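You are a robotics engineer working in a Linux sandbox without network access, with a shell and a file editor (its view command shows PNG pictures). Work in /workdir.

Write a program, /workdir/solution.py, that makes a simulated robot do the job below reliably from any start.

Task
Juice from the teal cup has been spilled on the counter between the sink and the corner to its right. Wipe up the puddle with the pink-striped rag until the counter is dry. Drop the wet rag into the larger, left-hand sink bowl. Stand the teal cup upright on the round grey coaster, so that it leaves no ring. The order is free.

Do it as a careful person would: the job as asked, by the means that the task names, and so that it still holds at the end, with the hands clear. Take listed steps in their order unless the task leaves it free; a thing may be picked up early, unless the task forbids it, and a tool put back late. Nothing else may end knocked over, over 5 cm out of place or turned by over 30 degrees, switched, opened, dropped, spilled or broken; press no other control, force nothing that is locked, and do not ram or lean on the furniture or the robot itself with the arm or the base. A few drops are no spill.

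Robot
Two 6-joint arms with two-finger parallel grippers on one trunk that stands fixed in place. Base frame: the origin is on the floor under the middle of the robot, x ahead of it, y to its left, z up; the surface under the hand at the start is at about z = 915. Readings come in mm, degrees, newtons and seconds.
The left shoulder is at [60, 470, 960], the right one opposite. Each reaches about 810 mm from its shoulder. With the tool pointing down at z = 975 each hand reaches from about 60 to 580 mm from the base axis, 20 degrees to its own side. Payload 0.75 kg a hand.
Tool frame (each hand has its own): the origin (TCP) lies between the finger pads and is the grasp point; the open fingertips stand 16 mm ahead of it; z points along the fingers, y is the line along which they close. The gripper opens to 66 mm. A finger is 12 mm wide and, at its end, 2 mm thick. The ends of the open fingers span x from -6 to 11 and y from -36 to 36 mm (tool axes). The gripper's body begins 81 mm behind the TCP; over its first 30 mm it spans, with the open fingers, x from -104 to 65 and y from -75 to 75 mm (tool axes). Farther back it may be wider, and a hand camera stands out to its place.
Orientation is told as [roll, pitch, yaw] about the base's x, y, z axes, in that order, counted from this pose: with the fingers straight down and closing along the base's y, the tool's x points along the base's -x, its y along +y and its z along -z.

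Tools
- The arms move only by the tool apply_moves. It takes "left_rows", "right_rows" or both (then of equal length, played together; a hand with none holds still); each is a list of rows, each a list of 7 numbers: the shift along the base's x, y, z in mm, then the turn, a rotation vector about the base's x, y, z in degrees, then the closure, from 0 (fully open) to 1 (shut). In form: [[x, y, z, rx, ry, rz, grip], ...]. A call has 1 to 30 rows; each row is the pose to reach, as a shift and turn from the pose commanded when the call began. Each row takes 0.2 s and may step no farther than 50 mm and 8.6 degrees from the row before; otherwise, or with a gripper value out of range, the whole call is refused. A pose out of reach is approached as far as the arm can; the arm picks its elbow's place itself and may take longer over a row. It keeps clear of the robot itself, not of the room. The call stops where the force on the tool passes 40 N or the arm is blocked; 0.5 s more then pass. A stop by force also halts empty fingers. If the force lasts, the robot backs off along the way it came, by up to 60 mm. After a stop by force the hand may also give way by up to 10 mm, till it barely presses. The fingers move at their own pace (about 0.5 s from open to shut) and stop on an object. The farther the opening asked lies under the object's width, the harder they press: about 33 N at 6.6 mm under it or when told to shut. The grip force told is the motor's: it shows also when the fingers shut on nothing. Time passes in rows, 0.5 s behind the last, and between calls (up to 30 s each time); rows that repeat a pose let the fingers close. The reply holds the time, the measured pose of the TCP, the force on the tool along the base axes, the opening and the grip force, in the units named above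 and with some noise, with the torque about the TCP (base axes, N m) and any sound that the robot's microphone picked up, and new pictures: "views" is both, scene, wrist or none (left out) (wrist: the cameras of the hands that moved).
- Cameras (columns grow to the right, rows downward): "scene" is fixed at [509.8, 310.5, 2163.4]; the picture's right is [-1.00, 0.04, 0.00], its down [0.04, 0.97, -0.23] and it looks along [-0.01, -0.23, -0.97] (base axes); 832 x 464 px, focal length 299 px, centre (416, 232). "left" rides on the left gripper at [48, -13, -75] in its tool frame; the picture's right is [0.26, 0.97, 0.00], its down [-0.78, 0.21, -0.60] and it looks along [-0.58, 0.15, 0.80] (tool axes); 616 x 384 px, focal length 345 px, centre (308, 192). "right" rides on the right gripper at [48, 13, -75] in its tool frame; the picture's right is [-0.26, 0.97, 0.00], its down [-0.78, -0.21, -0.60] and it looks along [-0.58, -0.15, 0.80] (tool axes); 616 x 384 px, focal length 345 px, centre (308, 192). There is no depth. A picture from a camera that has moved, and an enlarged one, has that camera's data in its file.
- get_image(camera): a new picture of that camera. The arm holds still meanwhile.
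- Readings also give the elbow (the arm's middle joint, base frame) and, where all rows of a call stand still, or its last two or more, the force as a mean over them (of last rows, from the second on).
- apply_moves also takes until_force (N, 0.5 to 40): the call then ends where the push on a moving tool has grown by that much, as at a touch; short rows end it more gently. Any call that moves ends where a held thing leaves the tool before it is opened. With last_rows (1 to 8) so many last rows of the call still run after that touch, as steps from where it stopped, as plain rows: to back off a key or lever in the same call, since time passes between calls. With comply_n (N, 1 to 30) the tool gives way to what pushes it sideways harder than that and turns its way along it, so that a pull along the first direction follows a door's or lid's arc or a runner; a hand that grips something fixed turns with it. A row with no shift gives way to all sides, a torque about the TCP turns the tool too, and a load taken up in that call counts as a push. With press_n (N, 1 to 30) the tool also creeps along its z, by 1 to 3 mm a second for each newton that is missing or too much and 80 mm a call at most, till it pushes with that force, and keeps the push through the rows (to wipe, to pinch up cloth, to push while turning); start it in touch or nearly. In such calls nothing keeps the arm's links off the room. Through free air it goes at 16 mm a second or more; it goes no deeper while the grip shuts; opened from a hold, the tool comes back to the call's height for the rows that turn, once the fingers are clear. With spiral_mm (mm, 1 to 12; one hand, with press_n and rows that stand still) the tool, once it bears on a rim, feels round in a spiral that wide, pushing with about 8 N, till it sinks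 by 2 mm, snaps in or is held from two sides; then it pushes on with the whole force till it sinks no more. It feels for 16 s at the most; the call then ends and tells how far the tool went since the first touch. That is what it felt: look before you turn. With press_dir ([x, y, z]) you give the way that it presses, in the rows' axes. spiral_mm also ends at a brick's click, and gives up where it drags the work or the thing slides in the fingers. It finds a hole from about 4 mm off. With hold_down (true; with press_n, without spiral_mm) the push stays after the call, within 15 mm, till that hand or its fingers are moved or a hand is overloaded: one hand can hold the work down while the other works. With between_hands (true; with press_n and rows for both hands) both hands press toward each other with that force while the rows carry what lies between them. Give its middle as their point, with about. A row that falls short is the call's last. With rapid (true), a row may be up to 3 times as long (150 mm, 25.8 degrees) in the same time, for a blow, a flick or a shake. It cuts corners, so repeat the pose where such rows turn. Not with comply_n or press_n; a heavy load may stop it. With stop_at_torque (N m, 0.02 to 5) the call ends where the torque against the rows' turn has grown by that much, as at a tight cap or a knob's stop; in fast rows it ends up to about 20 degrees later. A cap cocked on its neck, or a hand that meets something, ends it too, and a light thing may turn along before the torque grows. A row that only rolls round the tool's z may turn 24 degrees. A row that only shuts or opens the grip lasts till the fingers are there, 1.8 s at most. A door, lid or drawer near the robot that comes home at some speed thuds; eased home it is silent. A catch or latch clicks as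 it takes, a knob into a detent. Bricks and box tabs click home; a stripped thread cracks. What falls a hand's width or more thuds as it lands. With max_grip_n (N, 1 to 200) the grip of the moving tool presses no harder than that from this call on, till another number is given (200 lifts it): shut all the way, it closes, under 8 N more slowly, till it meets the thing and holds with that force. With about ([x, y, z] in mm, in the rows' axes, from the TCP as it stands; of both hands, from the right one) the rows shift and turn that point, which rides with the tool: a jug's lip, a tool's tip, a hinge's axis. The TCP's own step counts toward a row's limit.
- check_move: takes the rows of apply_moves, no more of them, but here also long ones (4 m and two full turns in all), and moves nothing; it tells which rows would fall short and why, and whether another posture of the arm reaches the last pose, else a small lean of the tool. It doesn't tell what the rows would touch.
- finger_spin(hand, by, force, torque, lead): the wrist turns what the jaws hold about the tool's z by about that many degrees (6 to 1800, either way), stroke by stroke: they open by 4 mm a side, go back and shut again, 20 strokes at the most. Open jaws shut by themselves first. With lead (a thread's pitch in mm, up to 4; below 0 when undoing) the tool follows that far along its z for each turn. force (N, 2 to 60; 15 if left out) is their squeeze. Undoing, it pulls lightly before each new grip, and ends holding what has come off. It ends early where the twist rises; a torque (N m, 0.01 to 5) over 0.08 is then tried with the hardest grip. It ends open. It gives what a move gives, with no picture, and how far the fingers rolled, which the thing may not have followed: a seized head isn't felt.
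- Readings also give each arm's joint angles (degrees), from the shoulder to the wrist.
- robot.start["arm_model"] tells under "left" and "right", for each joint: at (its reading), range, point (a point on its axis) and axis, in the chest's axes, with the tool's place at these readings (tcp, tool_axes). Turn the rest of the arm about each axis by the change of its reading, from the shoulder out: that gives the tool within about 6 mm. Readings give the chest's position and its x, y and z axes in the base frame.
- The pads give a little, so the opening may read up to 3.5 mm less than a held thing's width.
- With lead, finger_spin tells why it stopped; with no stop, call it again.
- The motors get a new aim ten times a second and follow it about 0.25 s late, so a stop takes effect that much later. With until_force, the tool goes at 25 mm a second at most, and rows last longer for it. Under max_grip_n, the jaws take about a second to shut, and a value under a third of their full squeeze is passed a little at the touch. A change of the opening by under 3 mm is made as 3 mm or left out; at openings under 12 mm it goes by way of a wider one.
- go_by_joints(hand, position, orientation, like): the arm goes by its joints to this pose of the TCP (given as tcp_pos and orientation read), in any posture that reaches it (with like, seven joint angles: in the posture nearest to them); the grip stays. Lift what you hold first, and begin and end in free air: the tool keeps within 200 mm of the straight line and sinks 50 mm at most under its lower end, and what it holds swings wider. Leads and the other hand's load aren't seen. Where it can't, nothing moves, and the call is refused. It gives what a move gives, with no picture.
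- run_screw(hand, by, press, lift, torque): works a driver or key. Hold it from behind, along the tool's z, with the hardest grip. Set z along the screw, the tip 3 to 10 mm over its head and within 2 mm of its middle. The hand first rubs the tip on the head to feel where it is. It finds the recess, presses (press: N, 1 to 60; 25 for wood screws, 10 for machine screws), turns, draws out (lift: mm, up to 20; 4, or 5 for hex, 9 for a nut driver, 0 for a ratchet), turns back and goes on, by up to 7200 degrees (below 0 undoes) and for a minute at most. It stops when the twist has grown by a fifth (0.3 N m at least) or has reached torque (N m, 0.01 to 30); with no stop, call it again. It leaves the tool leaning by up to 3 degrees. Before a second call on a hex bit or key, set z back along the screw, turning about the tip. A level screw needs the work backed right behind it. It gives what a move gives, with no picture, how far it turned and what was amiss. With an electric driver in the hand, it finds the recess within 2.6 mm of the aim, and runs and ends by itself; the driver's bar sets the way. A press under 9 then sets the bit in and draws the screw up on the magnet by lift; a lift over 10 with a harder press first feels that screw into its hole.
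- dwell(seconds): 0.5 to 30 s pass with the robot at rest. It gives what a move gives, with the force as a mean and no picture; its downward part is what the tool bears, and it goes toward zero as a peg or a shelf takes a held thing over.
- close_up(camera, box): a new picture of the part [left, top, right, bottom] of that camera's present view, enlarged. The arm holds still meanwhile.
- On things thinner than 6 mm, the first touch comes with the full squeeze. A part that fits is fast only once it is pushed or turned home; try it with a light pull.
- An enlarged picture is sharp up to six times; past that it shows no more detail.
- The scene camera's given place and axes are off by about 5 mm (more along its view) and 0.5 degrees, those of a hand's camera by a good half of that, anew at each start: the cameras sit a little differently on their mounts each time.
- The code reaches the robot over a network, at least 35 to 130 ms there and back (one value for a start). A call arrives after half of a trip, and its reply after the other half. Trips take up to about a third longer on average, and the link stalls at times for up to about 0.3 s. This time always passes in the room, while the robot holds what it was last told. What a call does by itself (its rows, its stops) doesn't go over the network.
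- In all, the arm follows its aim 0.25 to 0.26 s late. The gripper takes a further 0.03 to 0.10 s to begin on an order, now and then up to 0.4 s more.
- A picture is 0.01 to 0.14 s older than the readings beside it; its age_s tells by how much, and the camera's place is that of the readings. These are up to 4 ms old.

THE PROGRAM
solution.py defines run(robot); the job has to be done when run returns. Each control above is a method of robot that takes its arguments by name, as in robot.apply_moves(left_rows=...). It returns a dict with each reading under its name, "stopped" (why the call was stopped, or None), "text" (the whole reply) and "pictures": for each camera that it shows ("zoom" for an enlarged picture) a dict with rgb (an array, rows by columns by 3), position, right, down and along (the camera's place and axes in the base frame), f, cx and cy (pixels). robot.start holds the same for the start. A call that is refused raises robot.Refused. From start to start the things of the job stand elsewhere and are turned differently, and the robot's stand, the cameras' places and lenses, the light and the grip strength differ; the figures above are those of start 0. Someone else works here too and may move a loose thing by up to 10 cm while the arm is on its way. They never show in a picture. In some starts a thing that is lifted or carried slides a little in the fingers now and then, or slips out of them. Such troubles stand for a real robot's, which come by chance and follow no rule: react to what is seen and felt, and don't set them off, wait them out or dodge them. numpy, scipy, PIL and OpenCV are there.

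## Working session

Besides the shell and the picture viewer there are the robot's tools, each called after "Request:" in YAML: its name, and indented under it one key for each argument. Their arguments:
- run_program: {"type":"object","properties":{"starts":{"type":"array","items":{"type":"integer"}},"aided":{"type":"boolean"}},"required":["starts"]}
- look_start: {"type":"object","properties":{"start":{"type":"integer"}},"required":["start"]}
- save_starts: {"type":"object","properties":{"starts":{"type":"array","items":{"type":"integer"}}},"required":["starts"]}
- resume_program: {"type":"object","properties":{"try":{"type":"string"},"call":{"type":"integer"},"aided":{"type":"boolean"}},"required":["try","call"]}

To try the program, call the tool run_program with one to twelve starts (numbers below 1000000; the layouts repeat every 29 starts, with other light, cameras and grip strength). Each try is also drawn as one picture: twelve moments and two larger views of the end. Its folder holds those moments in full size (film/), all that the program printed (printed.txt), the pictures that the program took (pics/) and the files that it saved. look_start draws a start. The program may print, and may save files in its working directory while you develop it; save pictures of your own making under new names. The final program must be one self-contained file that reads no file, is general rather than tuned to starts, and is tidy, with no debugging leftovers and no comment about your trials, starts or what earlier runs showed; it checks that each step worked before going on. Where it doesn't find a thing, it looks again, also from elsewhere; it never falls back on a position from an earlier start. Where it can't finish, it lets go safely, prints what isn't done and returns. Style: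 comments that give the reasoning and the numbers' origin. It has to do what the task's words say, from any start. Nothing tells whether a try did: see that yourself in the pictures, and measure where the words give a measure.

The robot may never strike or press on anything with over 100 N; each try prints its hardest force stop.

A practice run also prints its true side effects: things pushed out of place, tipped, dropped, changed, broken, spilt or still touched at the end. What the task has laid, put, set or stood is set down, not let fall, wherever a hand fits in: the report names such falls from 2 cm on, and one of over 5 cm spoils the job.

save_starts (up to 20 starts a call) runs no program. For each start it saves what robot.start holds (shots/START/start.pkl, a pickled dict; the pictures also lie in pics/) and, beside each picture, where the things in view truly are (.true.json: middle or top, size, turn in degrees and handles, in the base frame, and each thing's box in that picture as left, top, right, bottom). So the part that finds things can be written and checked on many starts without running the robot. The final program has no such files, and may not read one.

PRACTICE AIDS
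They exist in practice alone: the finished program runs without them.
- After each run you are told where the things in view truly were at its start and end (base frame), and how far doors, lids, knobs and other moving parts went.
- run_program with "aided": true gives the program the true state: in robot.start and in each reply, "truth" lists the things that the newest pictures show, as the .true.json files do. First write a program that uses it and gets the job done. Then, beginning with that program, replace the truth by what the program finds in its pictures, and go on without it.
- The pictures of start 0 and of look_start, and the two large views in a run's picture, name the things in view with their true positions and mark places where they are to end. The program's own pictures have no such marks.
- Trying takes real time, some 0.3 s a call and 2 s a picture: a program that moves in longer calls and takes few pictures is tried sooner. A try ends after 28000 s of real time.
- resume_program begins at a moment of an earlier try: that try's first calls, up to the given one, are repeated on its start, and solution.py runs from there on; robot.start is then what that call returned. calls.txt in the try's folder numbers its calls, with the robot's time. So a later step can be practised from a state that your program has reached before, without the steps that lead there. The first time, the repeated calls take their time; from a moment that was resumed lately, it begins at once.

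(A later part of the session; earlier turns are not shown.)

```bash
cd /workdir && ls -la . dev runs | head -100 && cat dev/p1_see.py
```

```text
.:
total 40
drwxr-xr-x  7 agent agent 4096 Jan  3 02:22 .
drwxr-xr-x 22 root  root  4096 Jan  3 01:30 ..
drwxr-xr-x  2 agent agent 4096 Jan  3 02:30 dev
drwxr-xr-x  2 agent agent 4096 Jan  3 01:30 pics
drwxr-xr-x 19 agent agent 4096 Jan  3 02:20 runs
drwxr-xr-x 42 agent agent 4096 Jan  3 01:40 shots
-rw-r--r--  1 agent agent 4301 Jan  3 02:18 solution.py
drwxr-xr-x  3 agent agent 4096 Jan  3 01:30 start0

dev:
total 11304
drwxr-xr-x 2 agent agent    4096 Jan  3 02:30 .
drwxr-xr-x 7 agent agent    4096 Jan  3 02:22 ..
-rw-r--r-- 1 agent agent 1607551 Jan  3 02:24 a.png
-rw-r--r-- 1 agent agent 1991184 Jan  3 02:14 b.png
-rw-r--r-- 1 agent agent    1471 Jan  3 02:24 feat.py
-rw-r--r-- 1 agent agent    3178 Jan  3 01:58 lib0.py
-rw-r--r-- 1 agent agent 3750555 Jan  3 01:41 m_right.png
-rw-r--r-- 1 agent agent 4152087 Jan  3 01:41 m_scene.png
-rw-r--r-- 1 agent agent    1297 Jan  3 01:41 mont.py
-rw-r--r-- 1 agent agent   17640 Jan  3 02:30 p1_see.py
-rw-r--r-- 1 agent agent    3238 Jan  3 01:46 reg.py
-rw-r--r-- 1 agent agent     462 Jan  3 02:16 reg2.py
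-rw-r--r-- 1 agent agent     387 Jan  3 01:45 show.py
-rw-r--r-- 1 agent agent     734 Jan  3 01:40 summ.py
-rw-r--r-- 1 agent agent    1612 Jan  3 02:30 t_see.py
-rw-r--r-- 1 agent agent     564 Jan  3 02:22 when.py

runs:
total 76
drwxr-xr-x 19 agent agent 4096 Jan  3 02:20 .
drwxr-xr-x  7 agent agent 4096 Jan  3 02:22 ..
drwxr-xr-x  3 agent agent 4096 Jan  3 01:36 002_start1
drwxr-xr-x  4 agent agent 4096 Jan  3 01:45 004_start1
drwxr-xr-x  4 agent agent 4096 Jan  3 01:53 005_start1
drwxr-xr-x  4 agent agent 4096 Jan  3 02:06 006_start1
drwxr-xr-x  4 agent agent 4096 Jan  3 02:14 007_start1
drwxr-xr-x  4 agent agent 4096 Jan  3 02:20 008_start0
drwxr-xr-x  4 agent agent 4096 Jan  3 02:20 008_start10
drwxr-xr-x  4 agent agent 4096 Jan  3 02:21 008_start13
drwxr-xr-x  4 agent agent 4096 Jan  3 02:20 008_start2
drwxr-xr-x  4 agent agent 4096 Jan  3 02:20 008_start21
drwxr-xr-x  4 agent agent 4096 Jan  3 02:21 008_start23
drwxr-xr-x  4 agent agent 4096 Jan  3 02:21 008_start24
drwxr-xr-x  4 agent agent 4096 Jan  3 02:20 008_start26
drwxr-xr-x  4 agent agent 4096 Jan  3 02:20 008_start3
drwxr-xr-x  4 agent agent 4096 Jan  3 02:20 008_start5
drwxr-xr-x  4 agent agent 4096 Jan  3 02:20 008_start7
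drwxr-xr-x  4 agent agent 4096 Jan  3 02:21 008_start9
"""Wipe up the juice, drop the rag into the large sink bowl, stand the cup on the coaster.

The right arm moves the cup and wipes. It cannot reach the large bowl, so it hands the rag
to the left arm in the air.

All places are told in the frame of the scene camera (mm, degrees). That frame is off the
base frame by a centimetre or two, and the hands are off their readings by some degrees. So
before fine work a hand finds its own true pose, by matching the granite's speckles in its
camera with those in the scene camera.
"""
import cv2
import numpy as np
from scipy.optimize import least_squares
from scipy.spatial.transform import Rotation

# The kitchen's things, as measured in pictures of them.
COUNTER = 915.0
CUP_RADIUS, CUP_WALL, CUP_HEIGHT = 37.0, 3.5, 85.0
HANDLE_BAR = 68.0                   # from the cup's axis to the middle of the handle's outer bar
HANDLE_SPAN = (23.0, 67.0)          # heights of the handle's lower and upper bar
COASTER_RADIUS, COASTER_HEIGHT = 45.0, 6.0
# Bowls: middle (from the large bowl's middle), half sizes, corner radius, level of the floor.
LARGE_BOWL = ((0.0, 0.0), (211.0, 207.0), 125.0, 685.0)
SMALL_BOWL = ((-27.0, -375.0), (185.0, 141.0), 90.0, 725.0)

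# Where to search: the counter within reach of the right arm, and of the left arm.
RIGHT_AREA = ((180.0, -800.0), (760.0, 160.0))
LEFT_AREA = ((220.0, -120.0), (950.0, 950.0))

# The gripper, from its description.
FINGER_TIP = 16.0                   # the fingertips stand this far ahead of the TCP
FULL_OPENING = 66.0
UP = np.array([0.0, 0.0, 1.0])


# ------------------------------------------------------------------------------ geometry

def turn(vector):
    """The matrix of a rotation vector in degrees."""
    return Rotation.from_rotvec(np.asarray(vector, float), degrees=True).as_matrix()


def heading(degrees):
    """The level unit vector of an azimuth."""
    return np.array([np.cos(np.radians(degrees)), np.sin(np.radians(degrees)), 0.0])


def azimuth(vector):
    return np.degrees(np.arctan2(vector[1], vector[0]))


def wrap(degrees):
    return (degrees + 180.0) % 360.0 - 180.0


def at(place, z):
    return np.array([place[0], place[1], z], float)


def apart(a, b):
    """The distance of two places as seen from above."""
    return float(np.hypot(a[0] - b[0], a[1] - b[1]))


def around(place, radius):
    """The square area round a place."""
    return np.asarray(place[:2]) - radius, np.asarray(place[:2]) + radius


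def outside_bowl(xy, bowl):
    """Distance from a bowl's edge, below 0 inside; xy counts from the large bowl's middle."""
    middle, half, radius, _ = bowl
    q = np.abs(np.asarray(xy) - middle) - (np.array(half) - radius)
    return np.linalg.norm(np.maximum(q, 0), axis=-1) + np.minimum(q.max(axis=-1), 0) - radius


# ------------------------------------------------------------------------------ pictures

class View:
    """A picture with its camera.

    Colours are kept as logarithms, in which exposure and colour cast are mere offsets.
    The cast is the granite's own log(R/G) and log(G/B) in this camera.
    """

    def __init__(self, picture, cast):
        rgb = np.asarray(picture["rgb"], np.float32)
        red, green, blue = np.moveaxis(np.log(rgb + 6.0), 2, 0)     # +6 quiets the grain in black
        self.rgb = rgb
        self.logs = np.dstack([(red + green + blue) / 3, red - green, green - blue])
        self.free = np.ones(rgb.shape[:2], np.uint8)                # not covered by the fingers
        self.cast = np.asarray(cast, np.float32)
        self.position = np.array(picture["position"], float)
        self.axes = np.array([picture["right"], picture["down"], picture["along"]], float)
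        self.f = float(picture["f"])
        self.centre = np.array([picture["cx"], picture["cy"]]) - 0.5

    def project(self, points, error=np.zeros(6)):
        """Pixels of points, with the camera shifted and turned by error."""
        local = (np.asarray(points, float) - self.position - error[:3]) @ turn(error[3:])
        local = local @ self.axes.T
        return self.centre + self.f * local[..., :2] / np.maximum(local[..., 2:], 1.0)

    def move(self, shift, rotation):
        self.position = self.position + shift
        self.axes = self.axes @ rotation.T

    def carry_to(self, point, z):
        """Where the line of sight through a point meets the level z."""
        ray = np.asarray(point, float) - self.position
        return self.position + ray * ((z - self.position[2]) / ray[..., 2:])

    def mask_fingers(self, tcp, axes, opening):
        """Each finger is a wedge that widens from its tip till it leaves the picture."""
        for side in (-1, 1):
            near, far = side * (opening / 2 - 3), side * (opening / 2 + 24)
            tip = [(x, y, FINGER_TIP + 2) for x in (-9, 14) for y in (near, near + side * 8)]
            root = [(x, y, -35) for x in (-16, 24) for y in (near, far)]
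            tip, root = (self.project(tcp + np.array(p) @ axes.T) for p in (tip, root))
            outline = np.vstack([tip, root, root + 4 * (root - tip.mean(axis=0))])
            cv2.fillConvexPoly(self.free, cv2.convexHull(outline.astype(np.int32)), 0)

    def sample(self, points, step=0.0):
        """Light, redness and yellowness (over the granite's) at points, and which are seen."""
        pixels = self.project(points).astype(np.float32)
        u, v = pixels[..., 0], pixels[..., 1]
        distance = np.linalg.norm(points.reshape(-1, 3).mean(axis=0) - self.position)
        sigma = 0.4 * step * self.f / distance      # averages the pixels that one step spans
        logs = cv2.GaussianBlur(self.logs, (0, 0), sigma) if sigma > 0.4 else self.logs
        values = cv2.remap(logs, u, v, cv2.INTER_LINEAR, borderMode=cv2.BORDER_REPLICATE)
        values[..., 1:] -= self.cast
        return values, cv2.remap(self.free, u, v, cv2.INTER_NEAREST) > 0


class Plan:
    """Views redrawn from straight above, true to scale on the level z; rows run along x."""

    def __init__(self, views, area, z, step):
        self.low, self.z, self.step = np.asarray(area[0], float), z, step
        x, y = np.meshgrid(*(np.arange(a, b, step) for a, b in zip(*area)), indexing="ij")
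        self.points = np.dstack([x, y, np.full_like(x, z)])
        values = np.zeros(x.shape + (3,), np.float32)
        self.seen = np.zeros(x.shape, bool)
        for view in views:
            new, seen = view.sample(self.points, step)
            # Beyond 65 degrees from the vertical a pixel covers too much of the counter.
            ray = self.points - view.position
            seen &= ~self.seen & (np.hypot(ray[..., 0], ray[..., 1]) < -2.15 * ray[..., 2])
            values[seen] = new[seen]
            self.seen |= seen
        self.light, self.red, self.yellow = np.moveaxis(values, 2, 0)
        self.warm = self.red + self.yellow      # juice +0.5, granite 0 +- 0.15, slate -0.27
        self.pink = self.red - self.yellow      # the rag's stripes +0.45, granite 0 +- 0.07
        self.stone = self.seen & (np.abs(self.red) < 0.13) & (np.abs(self.pink) < 0.2)

    def blur(self, values, mm, where=None):
        """A Gaussian mean over the cells that are seen (or over those given)."""
        weight = (self.seen if where is None else where).astype(np.float32)
        total, count = (cv2.GaussianBlur(a, (0, 0), mm / self.step)
                        for a in (values.astype(np.float32) * weight, weight))
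        return total / (count + 1e-4)

    def ring_mean(self, values, inner, outer):
        """For each cell the mean on a ring round it; unseen cells count as 0."""
        n = int(outer / self.step) + 1
        radius = self.step * np.hypot(*np.mgrid[-n:n + 1, -n:n + 1])
        ring = np.clip(np.minimum(radius - inner, outer - radius) / self.step + 0.5, 0, 1)
        return cv2.filter2D((values * self.seen).astype(np.float32), -1, ring / ring.sum(),
                            borderType=cv2.BORDER_CONSTANT)

    def morph(self, values, operation, mm):
        n = int(mm / self.step) | 1
        disc = cv2.getStructuringElement(cv2.MORPH_ELLIPSE, (n, n))
        return cv2.morphologyEx(values.astype(np.float32), operation, disc)

    def peak(self, score):
        index = np.unravel_index(np.argmax(score), score.shape)
        return self.points[index].copy(), float(score[index])

    def within(self, place, radius):
        return np.linalg.norm(self.points[..., :2] - place[:2], axis=-1) < radius

    def speckles(self):
        """The granite's pattern, freed from shading and grain; sharp edges are clipped."""
        return np.clip(self.blur(self.light, 1.5) - self.blur(self.light, 7.5), -0.3, 0.3) * self.seen


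def granite_cast(views, area):
    """Granite fills most of the area's brighter part, so it gives the median colour."""
    plan = Plan(views, area, COUNTER, 6.0)
    bright = plan.seen & (plan.light > np.percentile(plan.light[plan.seen], 35))
    return views[0].cast + [np.median(plan.red[bright]), np.median(plan.yellow[bright])]


# ------------------------------------------------------------------------------ the hand's true pose

def match_patches(view, chart, reach):
    """Pairs of a pixel of the view and the place of the same speckles on the chart."""
    area = chart.low, chart.points[-1, -1, :2] + chart.step / 2
    plan = Plan([view], area, COUNTER, chart.step)
    mine, theirs = plan.speckles(), chart.speckles()
    half, slack = int(21 / plan.step), int(reach / plan.step)   # 42 mm hold a dozen speckles
    theirs = np.pad(theirs, slack)
    pixels, places = [], []
    for i in range(half, mine.shape[0] - half, 10):
        for j in range(half, mine.shape[1] - half, 10):
            patch = np.s_[i - half:i + half + 1, j - half:j + half + 1]
            if not plan.seen[patch].all() or np.std(plan.pink[patch]) > 0.1:
                continue                                        # hidden, or a coloured thing
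            window = theirs[i - half:i + half + 2 * slack + 1, j - half:j + half + 2 * slack + 1]
            fit = cv2.matchTemplate(window, mine[patch], cv2.TM_CCOEFF_NORMED)
            _, best, _, (b, a) = cv2.minMaxLoc(fit)
            if best < 0.6 or not (0 < a < 2 * slack and 0 < b < 2 * slack):
                continue
            lines = fit[a - 1:a + 2, b], fit[a, b - 1:b + 2]    # a parabola's top on each axis
            fine = [(p - r) / (2 * (p - 2 * q + r) - 1e-9) for p, q, r in lines]
            offset = (np.array([a, b]) + fine - slack) * plan.step
            pixels.append(plan.points[i, j])
            places.append(plan.points[i, j] + at(offset, 0.0))
    return view.project(np.reshape(pixels, (-1, 3))), np.reshape(places, (-1, 3))


def register(view, chart):
    """Moves the view's camera to where it truly is. Returns the matched places, or None."""
    # 54 mm cover the scene camera's error and 6 degrees at the hand; the second pass refines.
    before = view.position, view.axes
    for reach in (54.0, 9.0):
        pixels, places = match_patches(view, chart, reach)
        agree = None
        if len(pixels) >= 15:
            _, agree = cv2.findHomography(pixels, places[:, :2], cv2.RANSAC, 2.5)
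        if agree is None or agree.sum() < max(15, 0.4 * len(pixels)):
            view.position, view.axes = before
            return None
        pixels, places = pixels[agree.ravel() > 0], places[agree.ravel() > 0]
        # The weak pull towards no error (10 mm, 3 degrees) steadies a fit on few patches.
        error = least_squares(
            lambda e: np.r_[(view.project(places, e) - pixels).ravel(), e[:3] / 10, e[3:] / 3],
            np.zeros(6), loss="soft_l1").x
        view.move(error[:3], turn(error[3:]))
    return places


# ------------------------------------------------------------------------------ finding things

def tealness(red):
    """0 to 1. Redness is about -0.15 on slate and white china, and under -0.5 on the glaze."""
    return np.clip((-red - 0.25) / 0.25, 0, 1)


def find_cup(views, area, foot=COUNTER):
    """The middle of the upright cup's foot, from its teal rim round a pale inside."""
    inner = CUP_RADIUS - CUP_WALL
    for step in (1.5, 0.5):
        plan = Plan(views, area, foot + CUP_HEIGHT, step)
        teal = tealness(plan.red)
        rim, score = plan.peak(plan.ring_mean(teal, inner, CUP_RADIUS)
                               - plan.ring_mean(teal, inner - 5.5, inner - 1.5))
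        area = around(rim, CUP_RADIUS + 8)
    # A whole rim gives 0.7 to 0.9, the bare outline of the cup's side under 0.25.
    return at(rim, foot) if score > 0.3 else None


def behind_cup(view, points, cup, margin):
    """Which points lie within the outline of the cup's body in this view."""
    hidden = np.zeros(points.shape[:-1], bool)
    for height in np.linspace(0, CUP_HEIGHT, 9):
        through = view.carry_to(points, cup[2] + height)
        hidden |= np.linalg.norm(through[..., :2] - cup[:2], axis=-1) < CUP_RADIUS + margin
    return hidden


HANDLE_AZIMUTHS = np.arange(-180.0, 180.0, 5.0)


def handle_votes(view, cup):
    """For each azimuth: above 0 if the handle is seen there, below if not, 0 if it is hidden."""
    loop = [(r, z) for r in np.linspace(CUP_RADIUS + 8, HANDLE_BAR - 5, 5) for z in HANDLE_SPAN]
    loop += [(HANDLE_BAR, z) for z in np.linspace(HANDLE_SPAN[0] + 6, HANDLE_SPAN[1] - 6, 7)]
    points = np.array([[cup + r * heading(a) + z * UP for r, z in loop] for a in HANDLE_AZIMUTHS])
    values, seen = view.sample(points, 2.0)
    seen &= ~behind_cup(view, points, cup, 3.0)
    return ((2 * tealness(values[..., 1]) - 1) * seen).mean(axis=1)


def find_coaster(views, area, cup):
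    """The middle of the coaster's top, from its edge: slate within, granite without.

    The cup hides part of it when it stands on it or near it; that part counts for nothing.
    """
    for step in (1.5, 0.5):
        plan = Plan(views, area, COUNTER + COASTER_HEIGHT, step)
        red = plan.blur(plan.red, 1.0)
        slate = np.clip((-0.075 - red) / 0.05, -1, 1) * (red > -0.4)
        if cup is not None:
            slate[behind_cup(views[0], plan.points, cup, 1.5)] = 0
        middle, score = plan.peak(plan.ring_mean(slate, COASTER_RADIUS - 5, COASTER_RADIUS - 0.5)
                                  - plan.ring_mean(slate, COASTER_RADIUS + 0.5, COASTER_RADIUS + 5))
        area = around(middle, COASTER_RADIUS + 10)
    # A whole edge gives up to 2, a third of it some 0.6, glare and other things under 0.35.
    return middle if score > 0.45 else None


def juice_in(plan):
    return plan.seen & (plan.blur(plan.warm, 1.5) > 0.33) & (plan.blur(plan.pink, 1.5) < 0.12)


def find_puddle(views, area):
    """The places that the puddle covers: an orange patch with granite all round it."""
    plan = Plan(views, area, COUNTER, 1.5)
    juice = plan.morph(juice_in(plan), cv2.MORPH_OPEN, 4.0)
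    # Wooden fronts are as orange as juice, but they go on beyond a puddle's size.
    middle, score = plan.peak(plan.ring_mean(juice, 0, 35) - 2 * plan.ring_mean(juice, 60, 85)
                              - np.maximum(0.6 - plan.ring_mean(plan.stone, 60, 85), 0))
    if score < 0.2:
        return None
    # Closing bridges the white glints on the juice.
    _, labels = cv2.connectedComponents(plan.morph(juice, cv2.MORPH_CLOSE, 12.0).astype(np.uint8))
    label = np.bincount(labels[plan.within(middle, 35) & (labels > 0)]).argmax()
    return plan.points[(labels == label) & plan.within(middle, 75)]


def rag_in(plan):
    """The cells on the rag: narrow pink stripes on a pale ground, some 25 mm apart."""
    pink = plan.blur(plan.pink, 1.5) * plan.seen
    light = plan.light - np.median(plan.light[plan.seen])
    # The red lids in the rack are redder than the stripes, the wooden doors darker.
    stripes = ((plan.morph(pink, cv2.MORPH_TOPHAT, 24.0) > 0.15) & (pink > 0.24)
               & (plan.morph(plan.red, cv2.MORPH_DILATE, 9.0) < 0.65) & (light > -0.5))
    cloth = plan.morph(plan.morph(stripes, cv2.MORPH_CLOSE, 36.0), cv2.MORPH_OPEN, 20.0)
    return (cloth > 0) & plan.seen


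def find_rag(views, area, z=COUNTER + 6):
    """The places that the rag covers, as if it lay on the level z."""
    plan = Plan(views, area, z, 2.0)
    if not plan.seen.any():
        return None
    count, labels = cv2.connectedComponents(rag_in(plan).astype(np.uint8))
    if count < 2:
        return None
    cells = plan.points[labels == 1 + np.bincount(labels.ravel())[1:].argmax()]
    # Spread out it covers 250 square cm; crumpled and half hidden, a tenth of that.
    return cells if len(cells) * plan.step ** 2 > 1500 else None


def find_sink(views, area):
    """The middle of the large bowl, by fitting the outline of both bowls.

    Crossing that outline outwards, the picture turns from grey steel to yellow, brighter granite.
    """
    plan = Plan(views, area, COUNTER, 4.0)
    n = int(540 / plan.step)
    xy = np.moveaxis(np.mgrid[-n:n + 1, -n:n + 1] * plan.step, 0, 2)
    distance = np.minimum(outside_bowl(xy, LARGE_BOWL), outside_bowl(xy, SMALL_BOWL))
    line = np.exp(-(distance / 5) ** 2)
    inside = plan.morph(plan.seen, cv2.MORPH_ERODE, 30.0)
    score = 0
    for axis in (0, 1):
        outward = np.gradient(distance, plan.step, axis=axis) * line / line.sum()
        for values, rise in ((plan.light, 0.015), (plan.yellow, 0.006)):    # a clear edge, per mm
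            slope = np.gradient(plan.blur(values, 5.0), plan.step, axis=axis) / rise
            score = score + cv2.filter2D(np.clip(slope, -1, 1) * inside, -1, outward,
                                         borderType=cv2.BORDER_CONSTANT)
    middle, best = plan.peak(score)
    return middle if best > 0.3 else None
```

```bash
cd /workdir && cat dev/lib0.py && cat dev/t_see.py && cat dev/mont.py && cat dev/show.py && cat solution.py
```

```text
import numpy as np, cv2, pickle, time
from scipy.spatial.transform import Rotation as Rot
np.set_printoptions(precision=1, suppress=True, linewidth=160)
R0=np.diag([-1.,1,-1])
def rpy(r,p,y): return Rot.from_euler('xyz',[r,p,y],degrees=True).as_matrix()@R0
def rotv(v): return Rot.from_rotvec(np.asarray(v,float),degrees=True).as_matrix()
def tool(yaw=0,lean=0,toward=0):
    a=np.radians(toward)
    return rotv(lean*np.array([np.sin(a),-np.cos(a),0]))@rpy(0,0,yaw)
def project(p,P):
    d=np.asarray(P,float)-p['position']; z=d@p['along']
    return np.stack([p['cx']+p['f']*(d@p['right'])/z,p['cy']+p['f']*(d@p['down'])/z],-1)
class Bot:
    def __init__(s,robot):
        s.r=robot; s.last=robot.start; s.log=[]; s.scene=robot.start.get('pictures',{}).get('scene')
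        s.grip={h:(0. if s.last[h+'_opening']>60 else 1.) for h in('left','right')}
    def call(s,name,**k):
        t=time.time(); o=getattr(s.r,name)(**k)
        if 'left_tcp_pos' in o: s.last=o
        s.log.append((name,k,o)); s.dt=time.time()-t
        return o
    def pose(s,h): return np.array(s.last[h+'_tcp_pos'],float), rpy(*s.last[h+'_orientation'])
    def rows(s,h,p,R,grip,step,turn=7):
        p0,Rm=s.pose(h)
        d=np.zeros(3) if p is None else np.asarray(p,float)-p0
        w=np.zeros(3) if R is None else Rot.from_matrix(R@Rm.T).as_rotvec(degrees=True)
        n=int(max(1,np.ceil(np.linalg.norm(d)/step),np.ceil(np.linalg.norm(w)/turn)))
        if grip is not None: s.grip[h]=grip
        return [[*(d*k/n),*(w*k/n),s.grip[h]] for k in range(1,n+1)]
    def go(s,h,p=None,R=None,grip=None,step=35,hold=0,**k):
        rows=s.rows(h,p,R,grip,step); rows+= [rows[-1]]*hold
        o=s.call('apply_moves',**{h+'_rows':[[float(x) for x in r] for r in rows]},**k)
        s.rep(h,p); return o
    def rep(s,h,p=None):
        o=s.last
        print(len(s.log),'t',o['t'],'real %.1f'%s.dt,h,'tgt',None if p is None else np.array(p),'at',o[h+'_tcp_pos'],o[h+'_orientation'],'F',o[h+'_force'],'open',o[h+'_opening'],o[h+'_grip_force'],'stop',o['stopped'])
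    def zoom(s,pts,mag=None):
        uv=project(s.scene,pts); lo=uv.min(0); hi=uv.max(0)
        box=[int(max(0,lo[0])),int(max(0,lo[1])),int(min(832,hi[0]+1)),int(min(464,hi[1]+1))]
        o=s.call('close_up',camera='scene',box=box); z=o['pictures']['zoom']; print('zoom',box,z['rgb'].shape,z['f'],z['cx'],z['cy'],'real %.1f'%s.dt); return o
    def save(s): pickle.dump(s.log,open('log.pkl','wb'))
def thing(o,n):
    tr=o['truth']
    if isinstance(tr,dict): tr=tr['things']
    for t in tr:
        if t['name']==n: return t
def box(c,r,z=915): return [[c[0]+a*r,c[1]+b*r,z] for a in(-1,1) for b in(-1,1)]
def still(b,h,n,grip=None,**k):
    if grip is not None: b.grip[h]=grip
    o=b.call('apply_moves',**{h+'_rows':[[0,0,0,0,0,0,b.grip[h]]]*n},**k); b.rep(h); return o
def rel(b,h,rows,**k):
    o=b.call('apply_moves',**{h+'_rows':[[float(x) for x in r]+[0,0,0,b.grip[h]] for r in rows]},**k); b.rep(h); return o
def path(pts,step):
    out=[]; a=np.zeros(3)
    for p in pts:
        p=np.array(p,float); n=max(1,int(np.ceil(np.linalg.norm(p-a)/step)))
        out+=[a+(p-a)*k/n for k in range(1,n+1)]; a=p
    return out
import sys,pickle,time,re; sys.path.insert(0,'/workdir/dev')
src=open('/workdir/dev/p1_see.py').read()
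exec(src)
np.set_printoptions(precision=1,suppress=True,linewidth=200)
from lib0 import thing, rpy
PK=[]
_pk=Plan.peak
def pk(s,sc):
    p,v=_pk(s,sc); far=~s.within(p,60); PK.append((round(v,2),round(float(sc[far].max()),2) if far.any() else None)); return p,v
Plan.peak=pk
def body(o):
    c=thing(o,'teal coffee cup'); return at(np.array(c['centre'])-18*heading(c['yaw']),915),c['yaw']
if __name__=='__main__':
  for s in [0,2,3,5,7,9,10,13,21,23,24,26]:
    L=pickle.load(open(f'/workdir/runs/008_start{s}/log.pkl','rb')); o=L[3][2]
    Z=[L[k][2]['pictures']['zoom'] for k in range(4,10)]
    cast=granite_cast([View(z,(0,0)) for z in Z[:2]],RIGHT_AREA); V=[View(z,cast) for z in Z]
    cupT,yaw=body(o); coT=np.array(thing(o,'slate coaster')['centre']); ragT=np.array(thing(o,'pink rag')['centre']); sk=np.array(thing(o,'sink')['centre'])
    t=time.time(); PK.clear(); d=lambda a,b: None if a is None else (a-b)[:2]
    cup=find_cup(V[:2],RIGHT_AREA); cup2=find_cup([V[3]],around(cup,60))
    hv=handle_votes(V[3],cup2)
    co=find_coaster(V[:2],RIGHT_AREA,cup); co2=find_coaster([V[4]],around(co,70),cup)
    pu=find_puddle(V[:2],RIGHT_AREA); rg=find_rag(V[:2],RIGHT_AREA); si=find_sink([V[2]],LEFT_AREA)
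    print(s,'cup',d(cup,cupT),d(cup2,cupT),'h %.0f %.2f'%(wrap(HANDLE_AZIMUTHS[hv.argmax()]-yaw),hv.max()),'co',d(co,coT),d(co2,coT),'pud',d(pu.mean(0),ragT),len(pu)*2.25,'rag',d(rg.mean(0),ragT),len(rg)*4,'sink',d(si,sk),'%.1fs'%(time.time()-t))
    print('    ',[PK[i] for i in (0,3,4,7,8,9)])
import pickle, sys, numpy as np, cv2
from PIL import Image
def load(s): return pickle.load(open(f'/workdir/shots/{s}/start.pkl','rb'))
def grid(ims, cols):
    h=max(i.shape[0] for i in ims); w=max(i.shape[1] for i in ims)
    rows=(len(ims)+cols-1)//cols
    out=np.zeros((rows*h,cols*w,3),np.uint8)
    for k,i in enumerate(ims):
        r,c=divmod(k,cols); out[r*h:r*h+i.shape[0],c*w:c*w+i.shape[1]]=i
    return out
def lab(im,t):
    im=np.ascontiguousarray(im.copy()); cv2.putText(im,str(t),(4,18),0,0.6,(255,255,0),2); return im
def project(p,P):
    d=np.asarray(P,float)-p['position']
    z=d@p['along']
    return np.stack([p['cx']+p['f']*(d@p['right'])/z,p['cy']+p['f']*(d@p['down'])/z],-1)
def ortho(p,x0,x1,y0,y1,res,z=915):
    xs=np.arange(x1,x0,-res); ys=np.arange(y1,y0,-res)
    X,Y=np.meshgrid(xs,ys,indexing='ij')
    uv=project(p,np.stack([X,Y,np.full_like(X,z,dtype=float)],-1)).astype(np.float32)
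    return cv2.remap(p['rgb'],uv[...,0]-.5,uv[...,1]-.5,cv2.INTER_CUBIC)
if __name__=='__main__':
    ims=[lab(load(s)['pictures']['right']['rgb'],s) for s in range(12)]
    Image.fromarray(grid(ims,3)).save('dev/m_right.png')
    ims=[lab(ortho(load(s)['pictures']['scene'],100,900,-900,900,2.5),s) for s in range(12)]
    Image.fromarray(grid(ims,2)).save('dev/m_scene.png')
import sys, glob
sys.path.insert(0,'/workdir/dev')
from mont import *
import os
out=sys.argv[1]; cols=int(sys.argv[2]); sc=float(sys.argv[3])
ims=[]
for f in sys.argv[4:]:
    im=np.array(Image.open(f).convert('RGB'))
    if sc!=1: im=cv2.resize(im,None,fx=sc,fy=sc,interpolation=cv2.INTER_AREA)
    ims.append(lab(im,os.path.basename(f)[:-4]))
Image.fromarray(grid(ims,cols)).save(out)
import numpy as np, cv2, pickle, time
from scipy.spatial.transform import Rotation as Rot
np.set_printoptions(precision=1, suppress=True, linewidth=160)
R0=np.diag([-1.,1,-1])
def rpy(r,p,y): return Rot.from_euler('xyz',[r,p,y],degrees=True).as_matrix()@R0
def rotv(v): return Rot.from_rotvec(np.asarray(v,float),degrees=True).as_matrix()
def tool(yaw=0,lean=0,toward=0):
    a=np.radians(toward)
    return rotv(lean*np.array([np.sin(a),-np.cos(a),0]))@rpy(0,0,yaw)
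def project(p,P):
    d=np.asarray(P,float)-p['position']; z=d@p['along']
    return np.stack([p['cx']+p['f']*(d@p['right'])/z,p['cy']+p['f']*(d@p['down'])/z],-1)
class Bot:
    def __init__(s,robot):
        s.r=robot; s.last=robot.start; s.log=[]; s.scene=robot.start.get('pictures',{}).get('scene')
        s.grip={h:(0. if s.last[h+'_opening']>60 else 1.) for h in('left','right')}
    def call(s,name,**k):
        t=time.time(); o=getattr(s.r,name)(**k)
        if 'left_tcp_pos' in o: s.last=o
        s.log.append((name,k,o)); s.dt=time.time()-t
        return o
    def pose(s,h): return np.array(s.last[h+'_tcp_pos'],float), rpy(*s.last[h+'_orientation'])
    def rows(s,h,p,R,grip,step,turn=7):
        p0,Rm=s.pose(h)
        d=np.zeros(3) if p is None else np.asarray(p,float)-p0
        w=np.zeros(3) if R is None else Rot.from_matrix(R@Rm.T).as_rotvec(degrees=True)
        n=int(max(1,np.ceil(np.linalg.norm(d)/step),np.ceil(np.linalg.norm(w)/turn)))
        if grip is not None: s.grip[h]=grip
        return [[*(d*k/n),*(w*k/n),s.grip[h]] for k in range(1,n+1)]
    def go(s,h,p=None,R=None,grip=None,step=35,hold=0,**k):
        rows=s.rows(h,p,R,grip,step); rows+= [rows[-1]]*hold
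        o=s.call('apply_moves',**{h+'_rows':[[float(x) for x in r] for r in rows]},**k)
        s.rep(h,p); return o
    def rep(s,h,p=None):
        o=s.last
        print(len(s.log),'t',o['t'],'real %.1f'%s.dt,h,'tgt',None if p is None else np.array(p),'at',o[h+'_tcp_pos'],o[h+'_orientation'],'F',o[h+'_force'],'open',o[h+'_opening'],o[h+'_grip_force'],'stop',o['stopped'])
    def zoom(s,pts,mag=None):
        uv=project(s.scene,pts); lo=uv.min(0); hi=uv.max(0)
        box=[int(max(0,lo[0])),int(max(0,lo[1])),int(min(832,hi[0]+1)),int(min(464,hi[1]+1))]
        o=s.call('close_up',camera='scene',box=box); z=o['pictures']['zoom']; print('zoom',box,z['rgb'].shape,z['f'],z['cx'],z['cy'],'real %.1f'%s.dt); return o
    def save(s): pickle.dump(s.log,open('log.pkl','wb'))
def thing(o,n):
    tr=o['truth']
    if isinstance(tr,dict): tr=tr['things']
    for t in tr:
        if t['name']==n: return t
def box(c,r,z=915): return [[c[0]+a*r,c[1]+b*r,z] for a in(-1,1) for b in(-1,1)]
def still(b,h,n,grip=None,**k):
    if grip is not None: b.grip[h]=grip
    o=b.call('apply_moves',**{h+'_rows':[[0,0,0,0,0,0,b.grip[h]]]*n},**k); b.rep(h); return o
def rel(b,h,rows,**k):
    o=b.call('apply_moves',**{h+'_rows':[[float(x) for x in r]+[0,0,0,b.grip[h]] for r in rows]},**k); b.rep(h); return o
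def path(pts,step):
    out=[]; a=np.zeros(3)
    for p in pts:
        p=np.array(p,float); n=max(1,int(np.ceil(np.linalg.norm(p-a)/step)))
        out+=[a+(p-a)*k/n for k in range(1,n+1)]; a=p
    return out
def rect(x0,x1,y0,y1): return [[x,y,915] for x in(x0,x1) for y in(y0,y1)]
def run(robot):
    b=Bot(robot)
    try:
        st=robot.start
        c=thing(st,'teal coffee cup'); a=np.radians(c['yaw']); hd=np.array([np.cos(a),np.sin(a),0])
        cup=np.array(c['centre'])-18*hd; rag=np.array(thing(st,'pink rag')['centre'])
        b.go('left',[300,470,1150],None)
        b.go('left',[60,230,1150],tool(-60))
        b.go('right',[60,-230,1150],tool(60))
        o=b.call('get_image',camera='scene')
        b.zoom(rect(200,720,-760,-300))
        b.zoom(rect(200,720,-340,140))
        b.zoom(rect(250,950,-50,900))
        b.zoom(box(cup,90,960))
        co=np.array(thing(b.last if False else o,'slate coaster')['centre'])
        b.zoom(box(co,90))
        b.zoom(box(rag+[82,-215,0],75))
        b.go('right',[cup[0]-50,cup[1],1090],tool(0),views='wrist')
        b.go('right',[cup[0]-15,cup[1]+35,1045],tool(0),grip=.3,views='wrist')
        b.go('right',[co[0]-20,co[1],1060],tool(0),grip=0,views='wrist')
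        b.go('right',[rag[0]-20,rag[1]-10,1050],tool(45,10,45),views='wrist')
    finally:
        b.save()
```

View /workdir/start0/pics/000_scene.png

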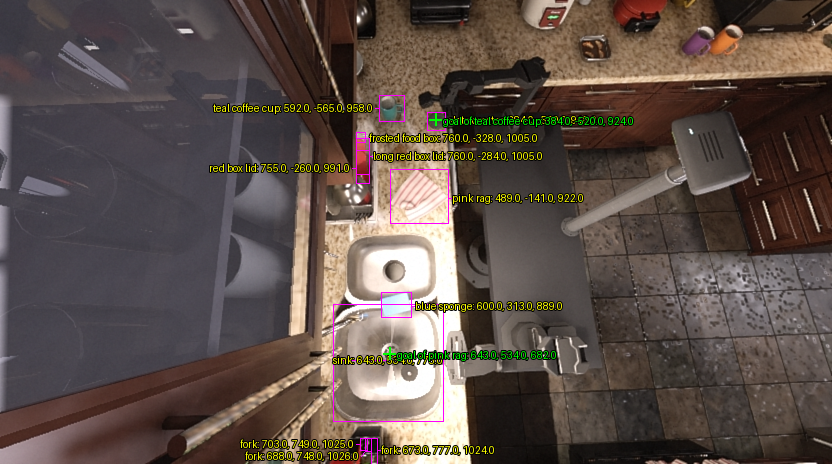

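```bash
cd /workdir && ls runs/007_start1 runs/007_start1/* | head -80; cat runs/007_start1/calls.txt | cut -c1-200 | tail -30; nproc; free -g
```

```text
runs/007_start1/calls.txt
runs/007_start1/film.png
runs/007_start1/log.pkl
runs/007_start1/printed.txt
runs/007_start1/solution.py

runs/007_start1:
calls.txt
film
film.png
log.pkl
pics
printed.txt
solution.py

runs/007_start1/film:
00_45s.png
01_51s.png
02_51s.png
03_56s.png
04_60s.png
05_66s.png
06_66s.png
07_71s.png
08_76s.png
09_82s.png
10_82s.png
11_82s.png

runs/007_start1/pics:
049_left.json
049_left.png
050_scene.json
050_scene.png
052_left.json
052_left.png
053_zoom.json
053_zoom.png
054_zoom.json
054_zoom.png
055_left.json
055_left.png
056_left.json
056_left.png
058_zoom.json
058_zoom.png
059_left.json
059_left.png
060_right.json
060_right.png
061_right.json
061_right.png
063_left.json
063_left.png
064_left.json
064_left.png
064_scene.json
064_scene.png
065_left.json
065_left.png
066_left.json
066_left.png
067_left.json
067_left.png
067_scene.json
067_scene.png
24 45.2 s close_up
25 45.3 s get_image
26 45.4 s get_image
27 45.5 s close_up
28 47.2 s apply_moves
29 49.0 s apply_moves
30 50.6 s apply_moves
31 55.8 s apply_moves
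32 55.9 s get_image
33 57.4 s apply_moves
34 59.5 s apply_moves
35 59.6 s close_up
36 59.6 s close_up
37 59.7 s get_image
38 59.8 s get_image
39 61.4 s apply_moves
40 62.8 s apply_moves
41 62.8 s close_up
42 62.9 s close_up
43 64.3 s apply_moves
44 65.9 s apply_moves
45 66.0 s close_up
46 68.0 s apply_moves
47 69.5 s apply_moves
48 70.9 s apply_moves
49 73.1 s apply_moves
50 76.5 s apply_moves
51 78.1 s apply_moves
52 80.2 s apply_moves
53 82.0 s apply_moves
2
               total        used        free      shared  buff/cache   available
Mem:               3           0           3           0           0           3
Swap:              0           0           0
```

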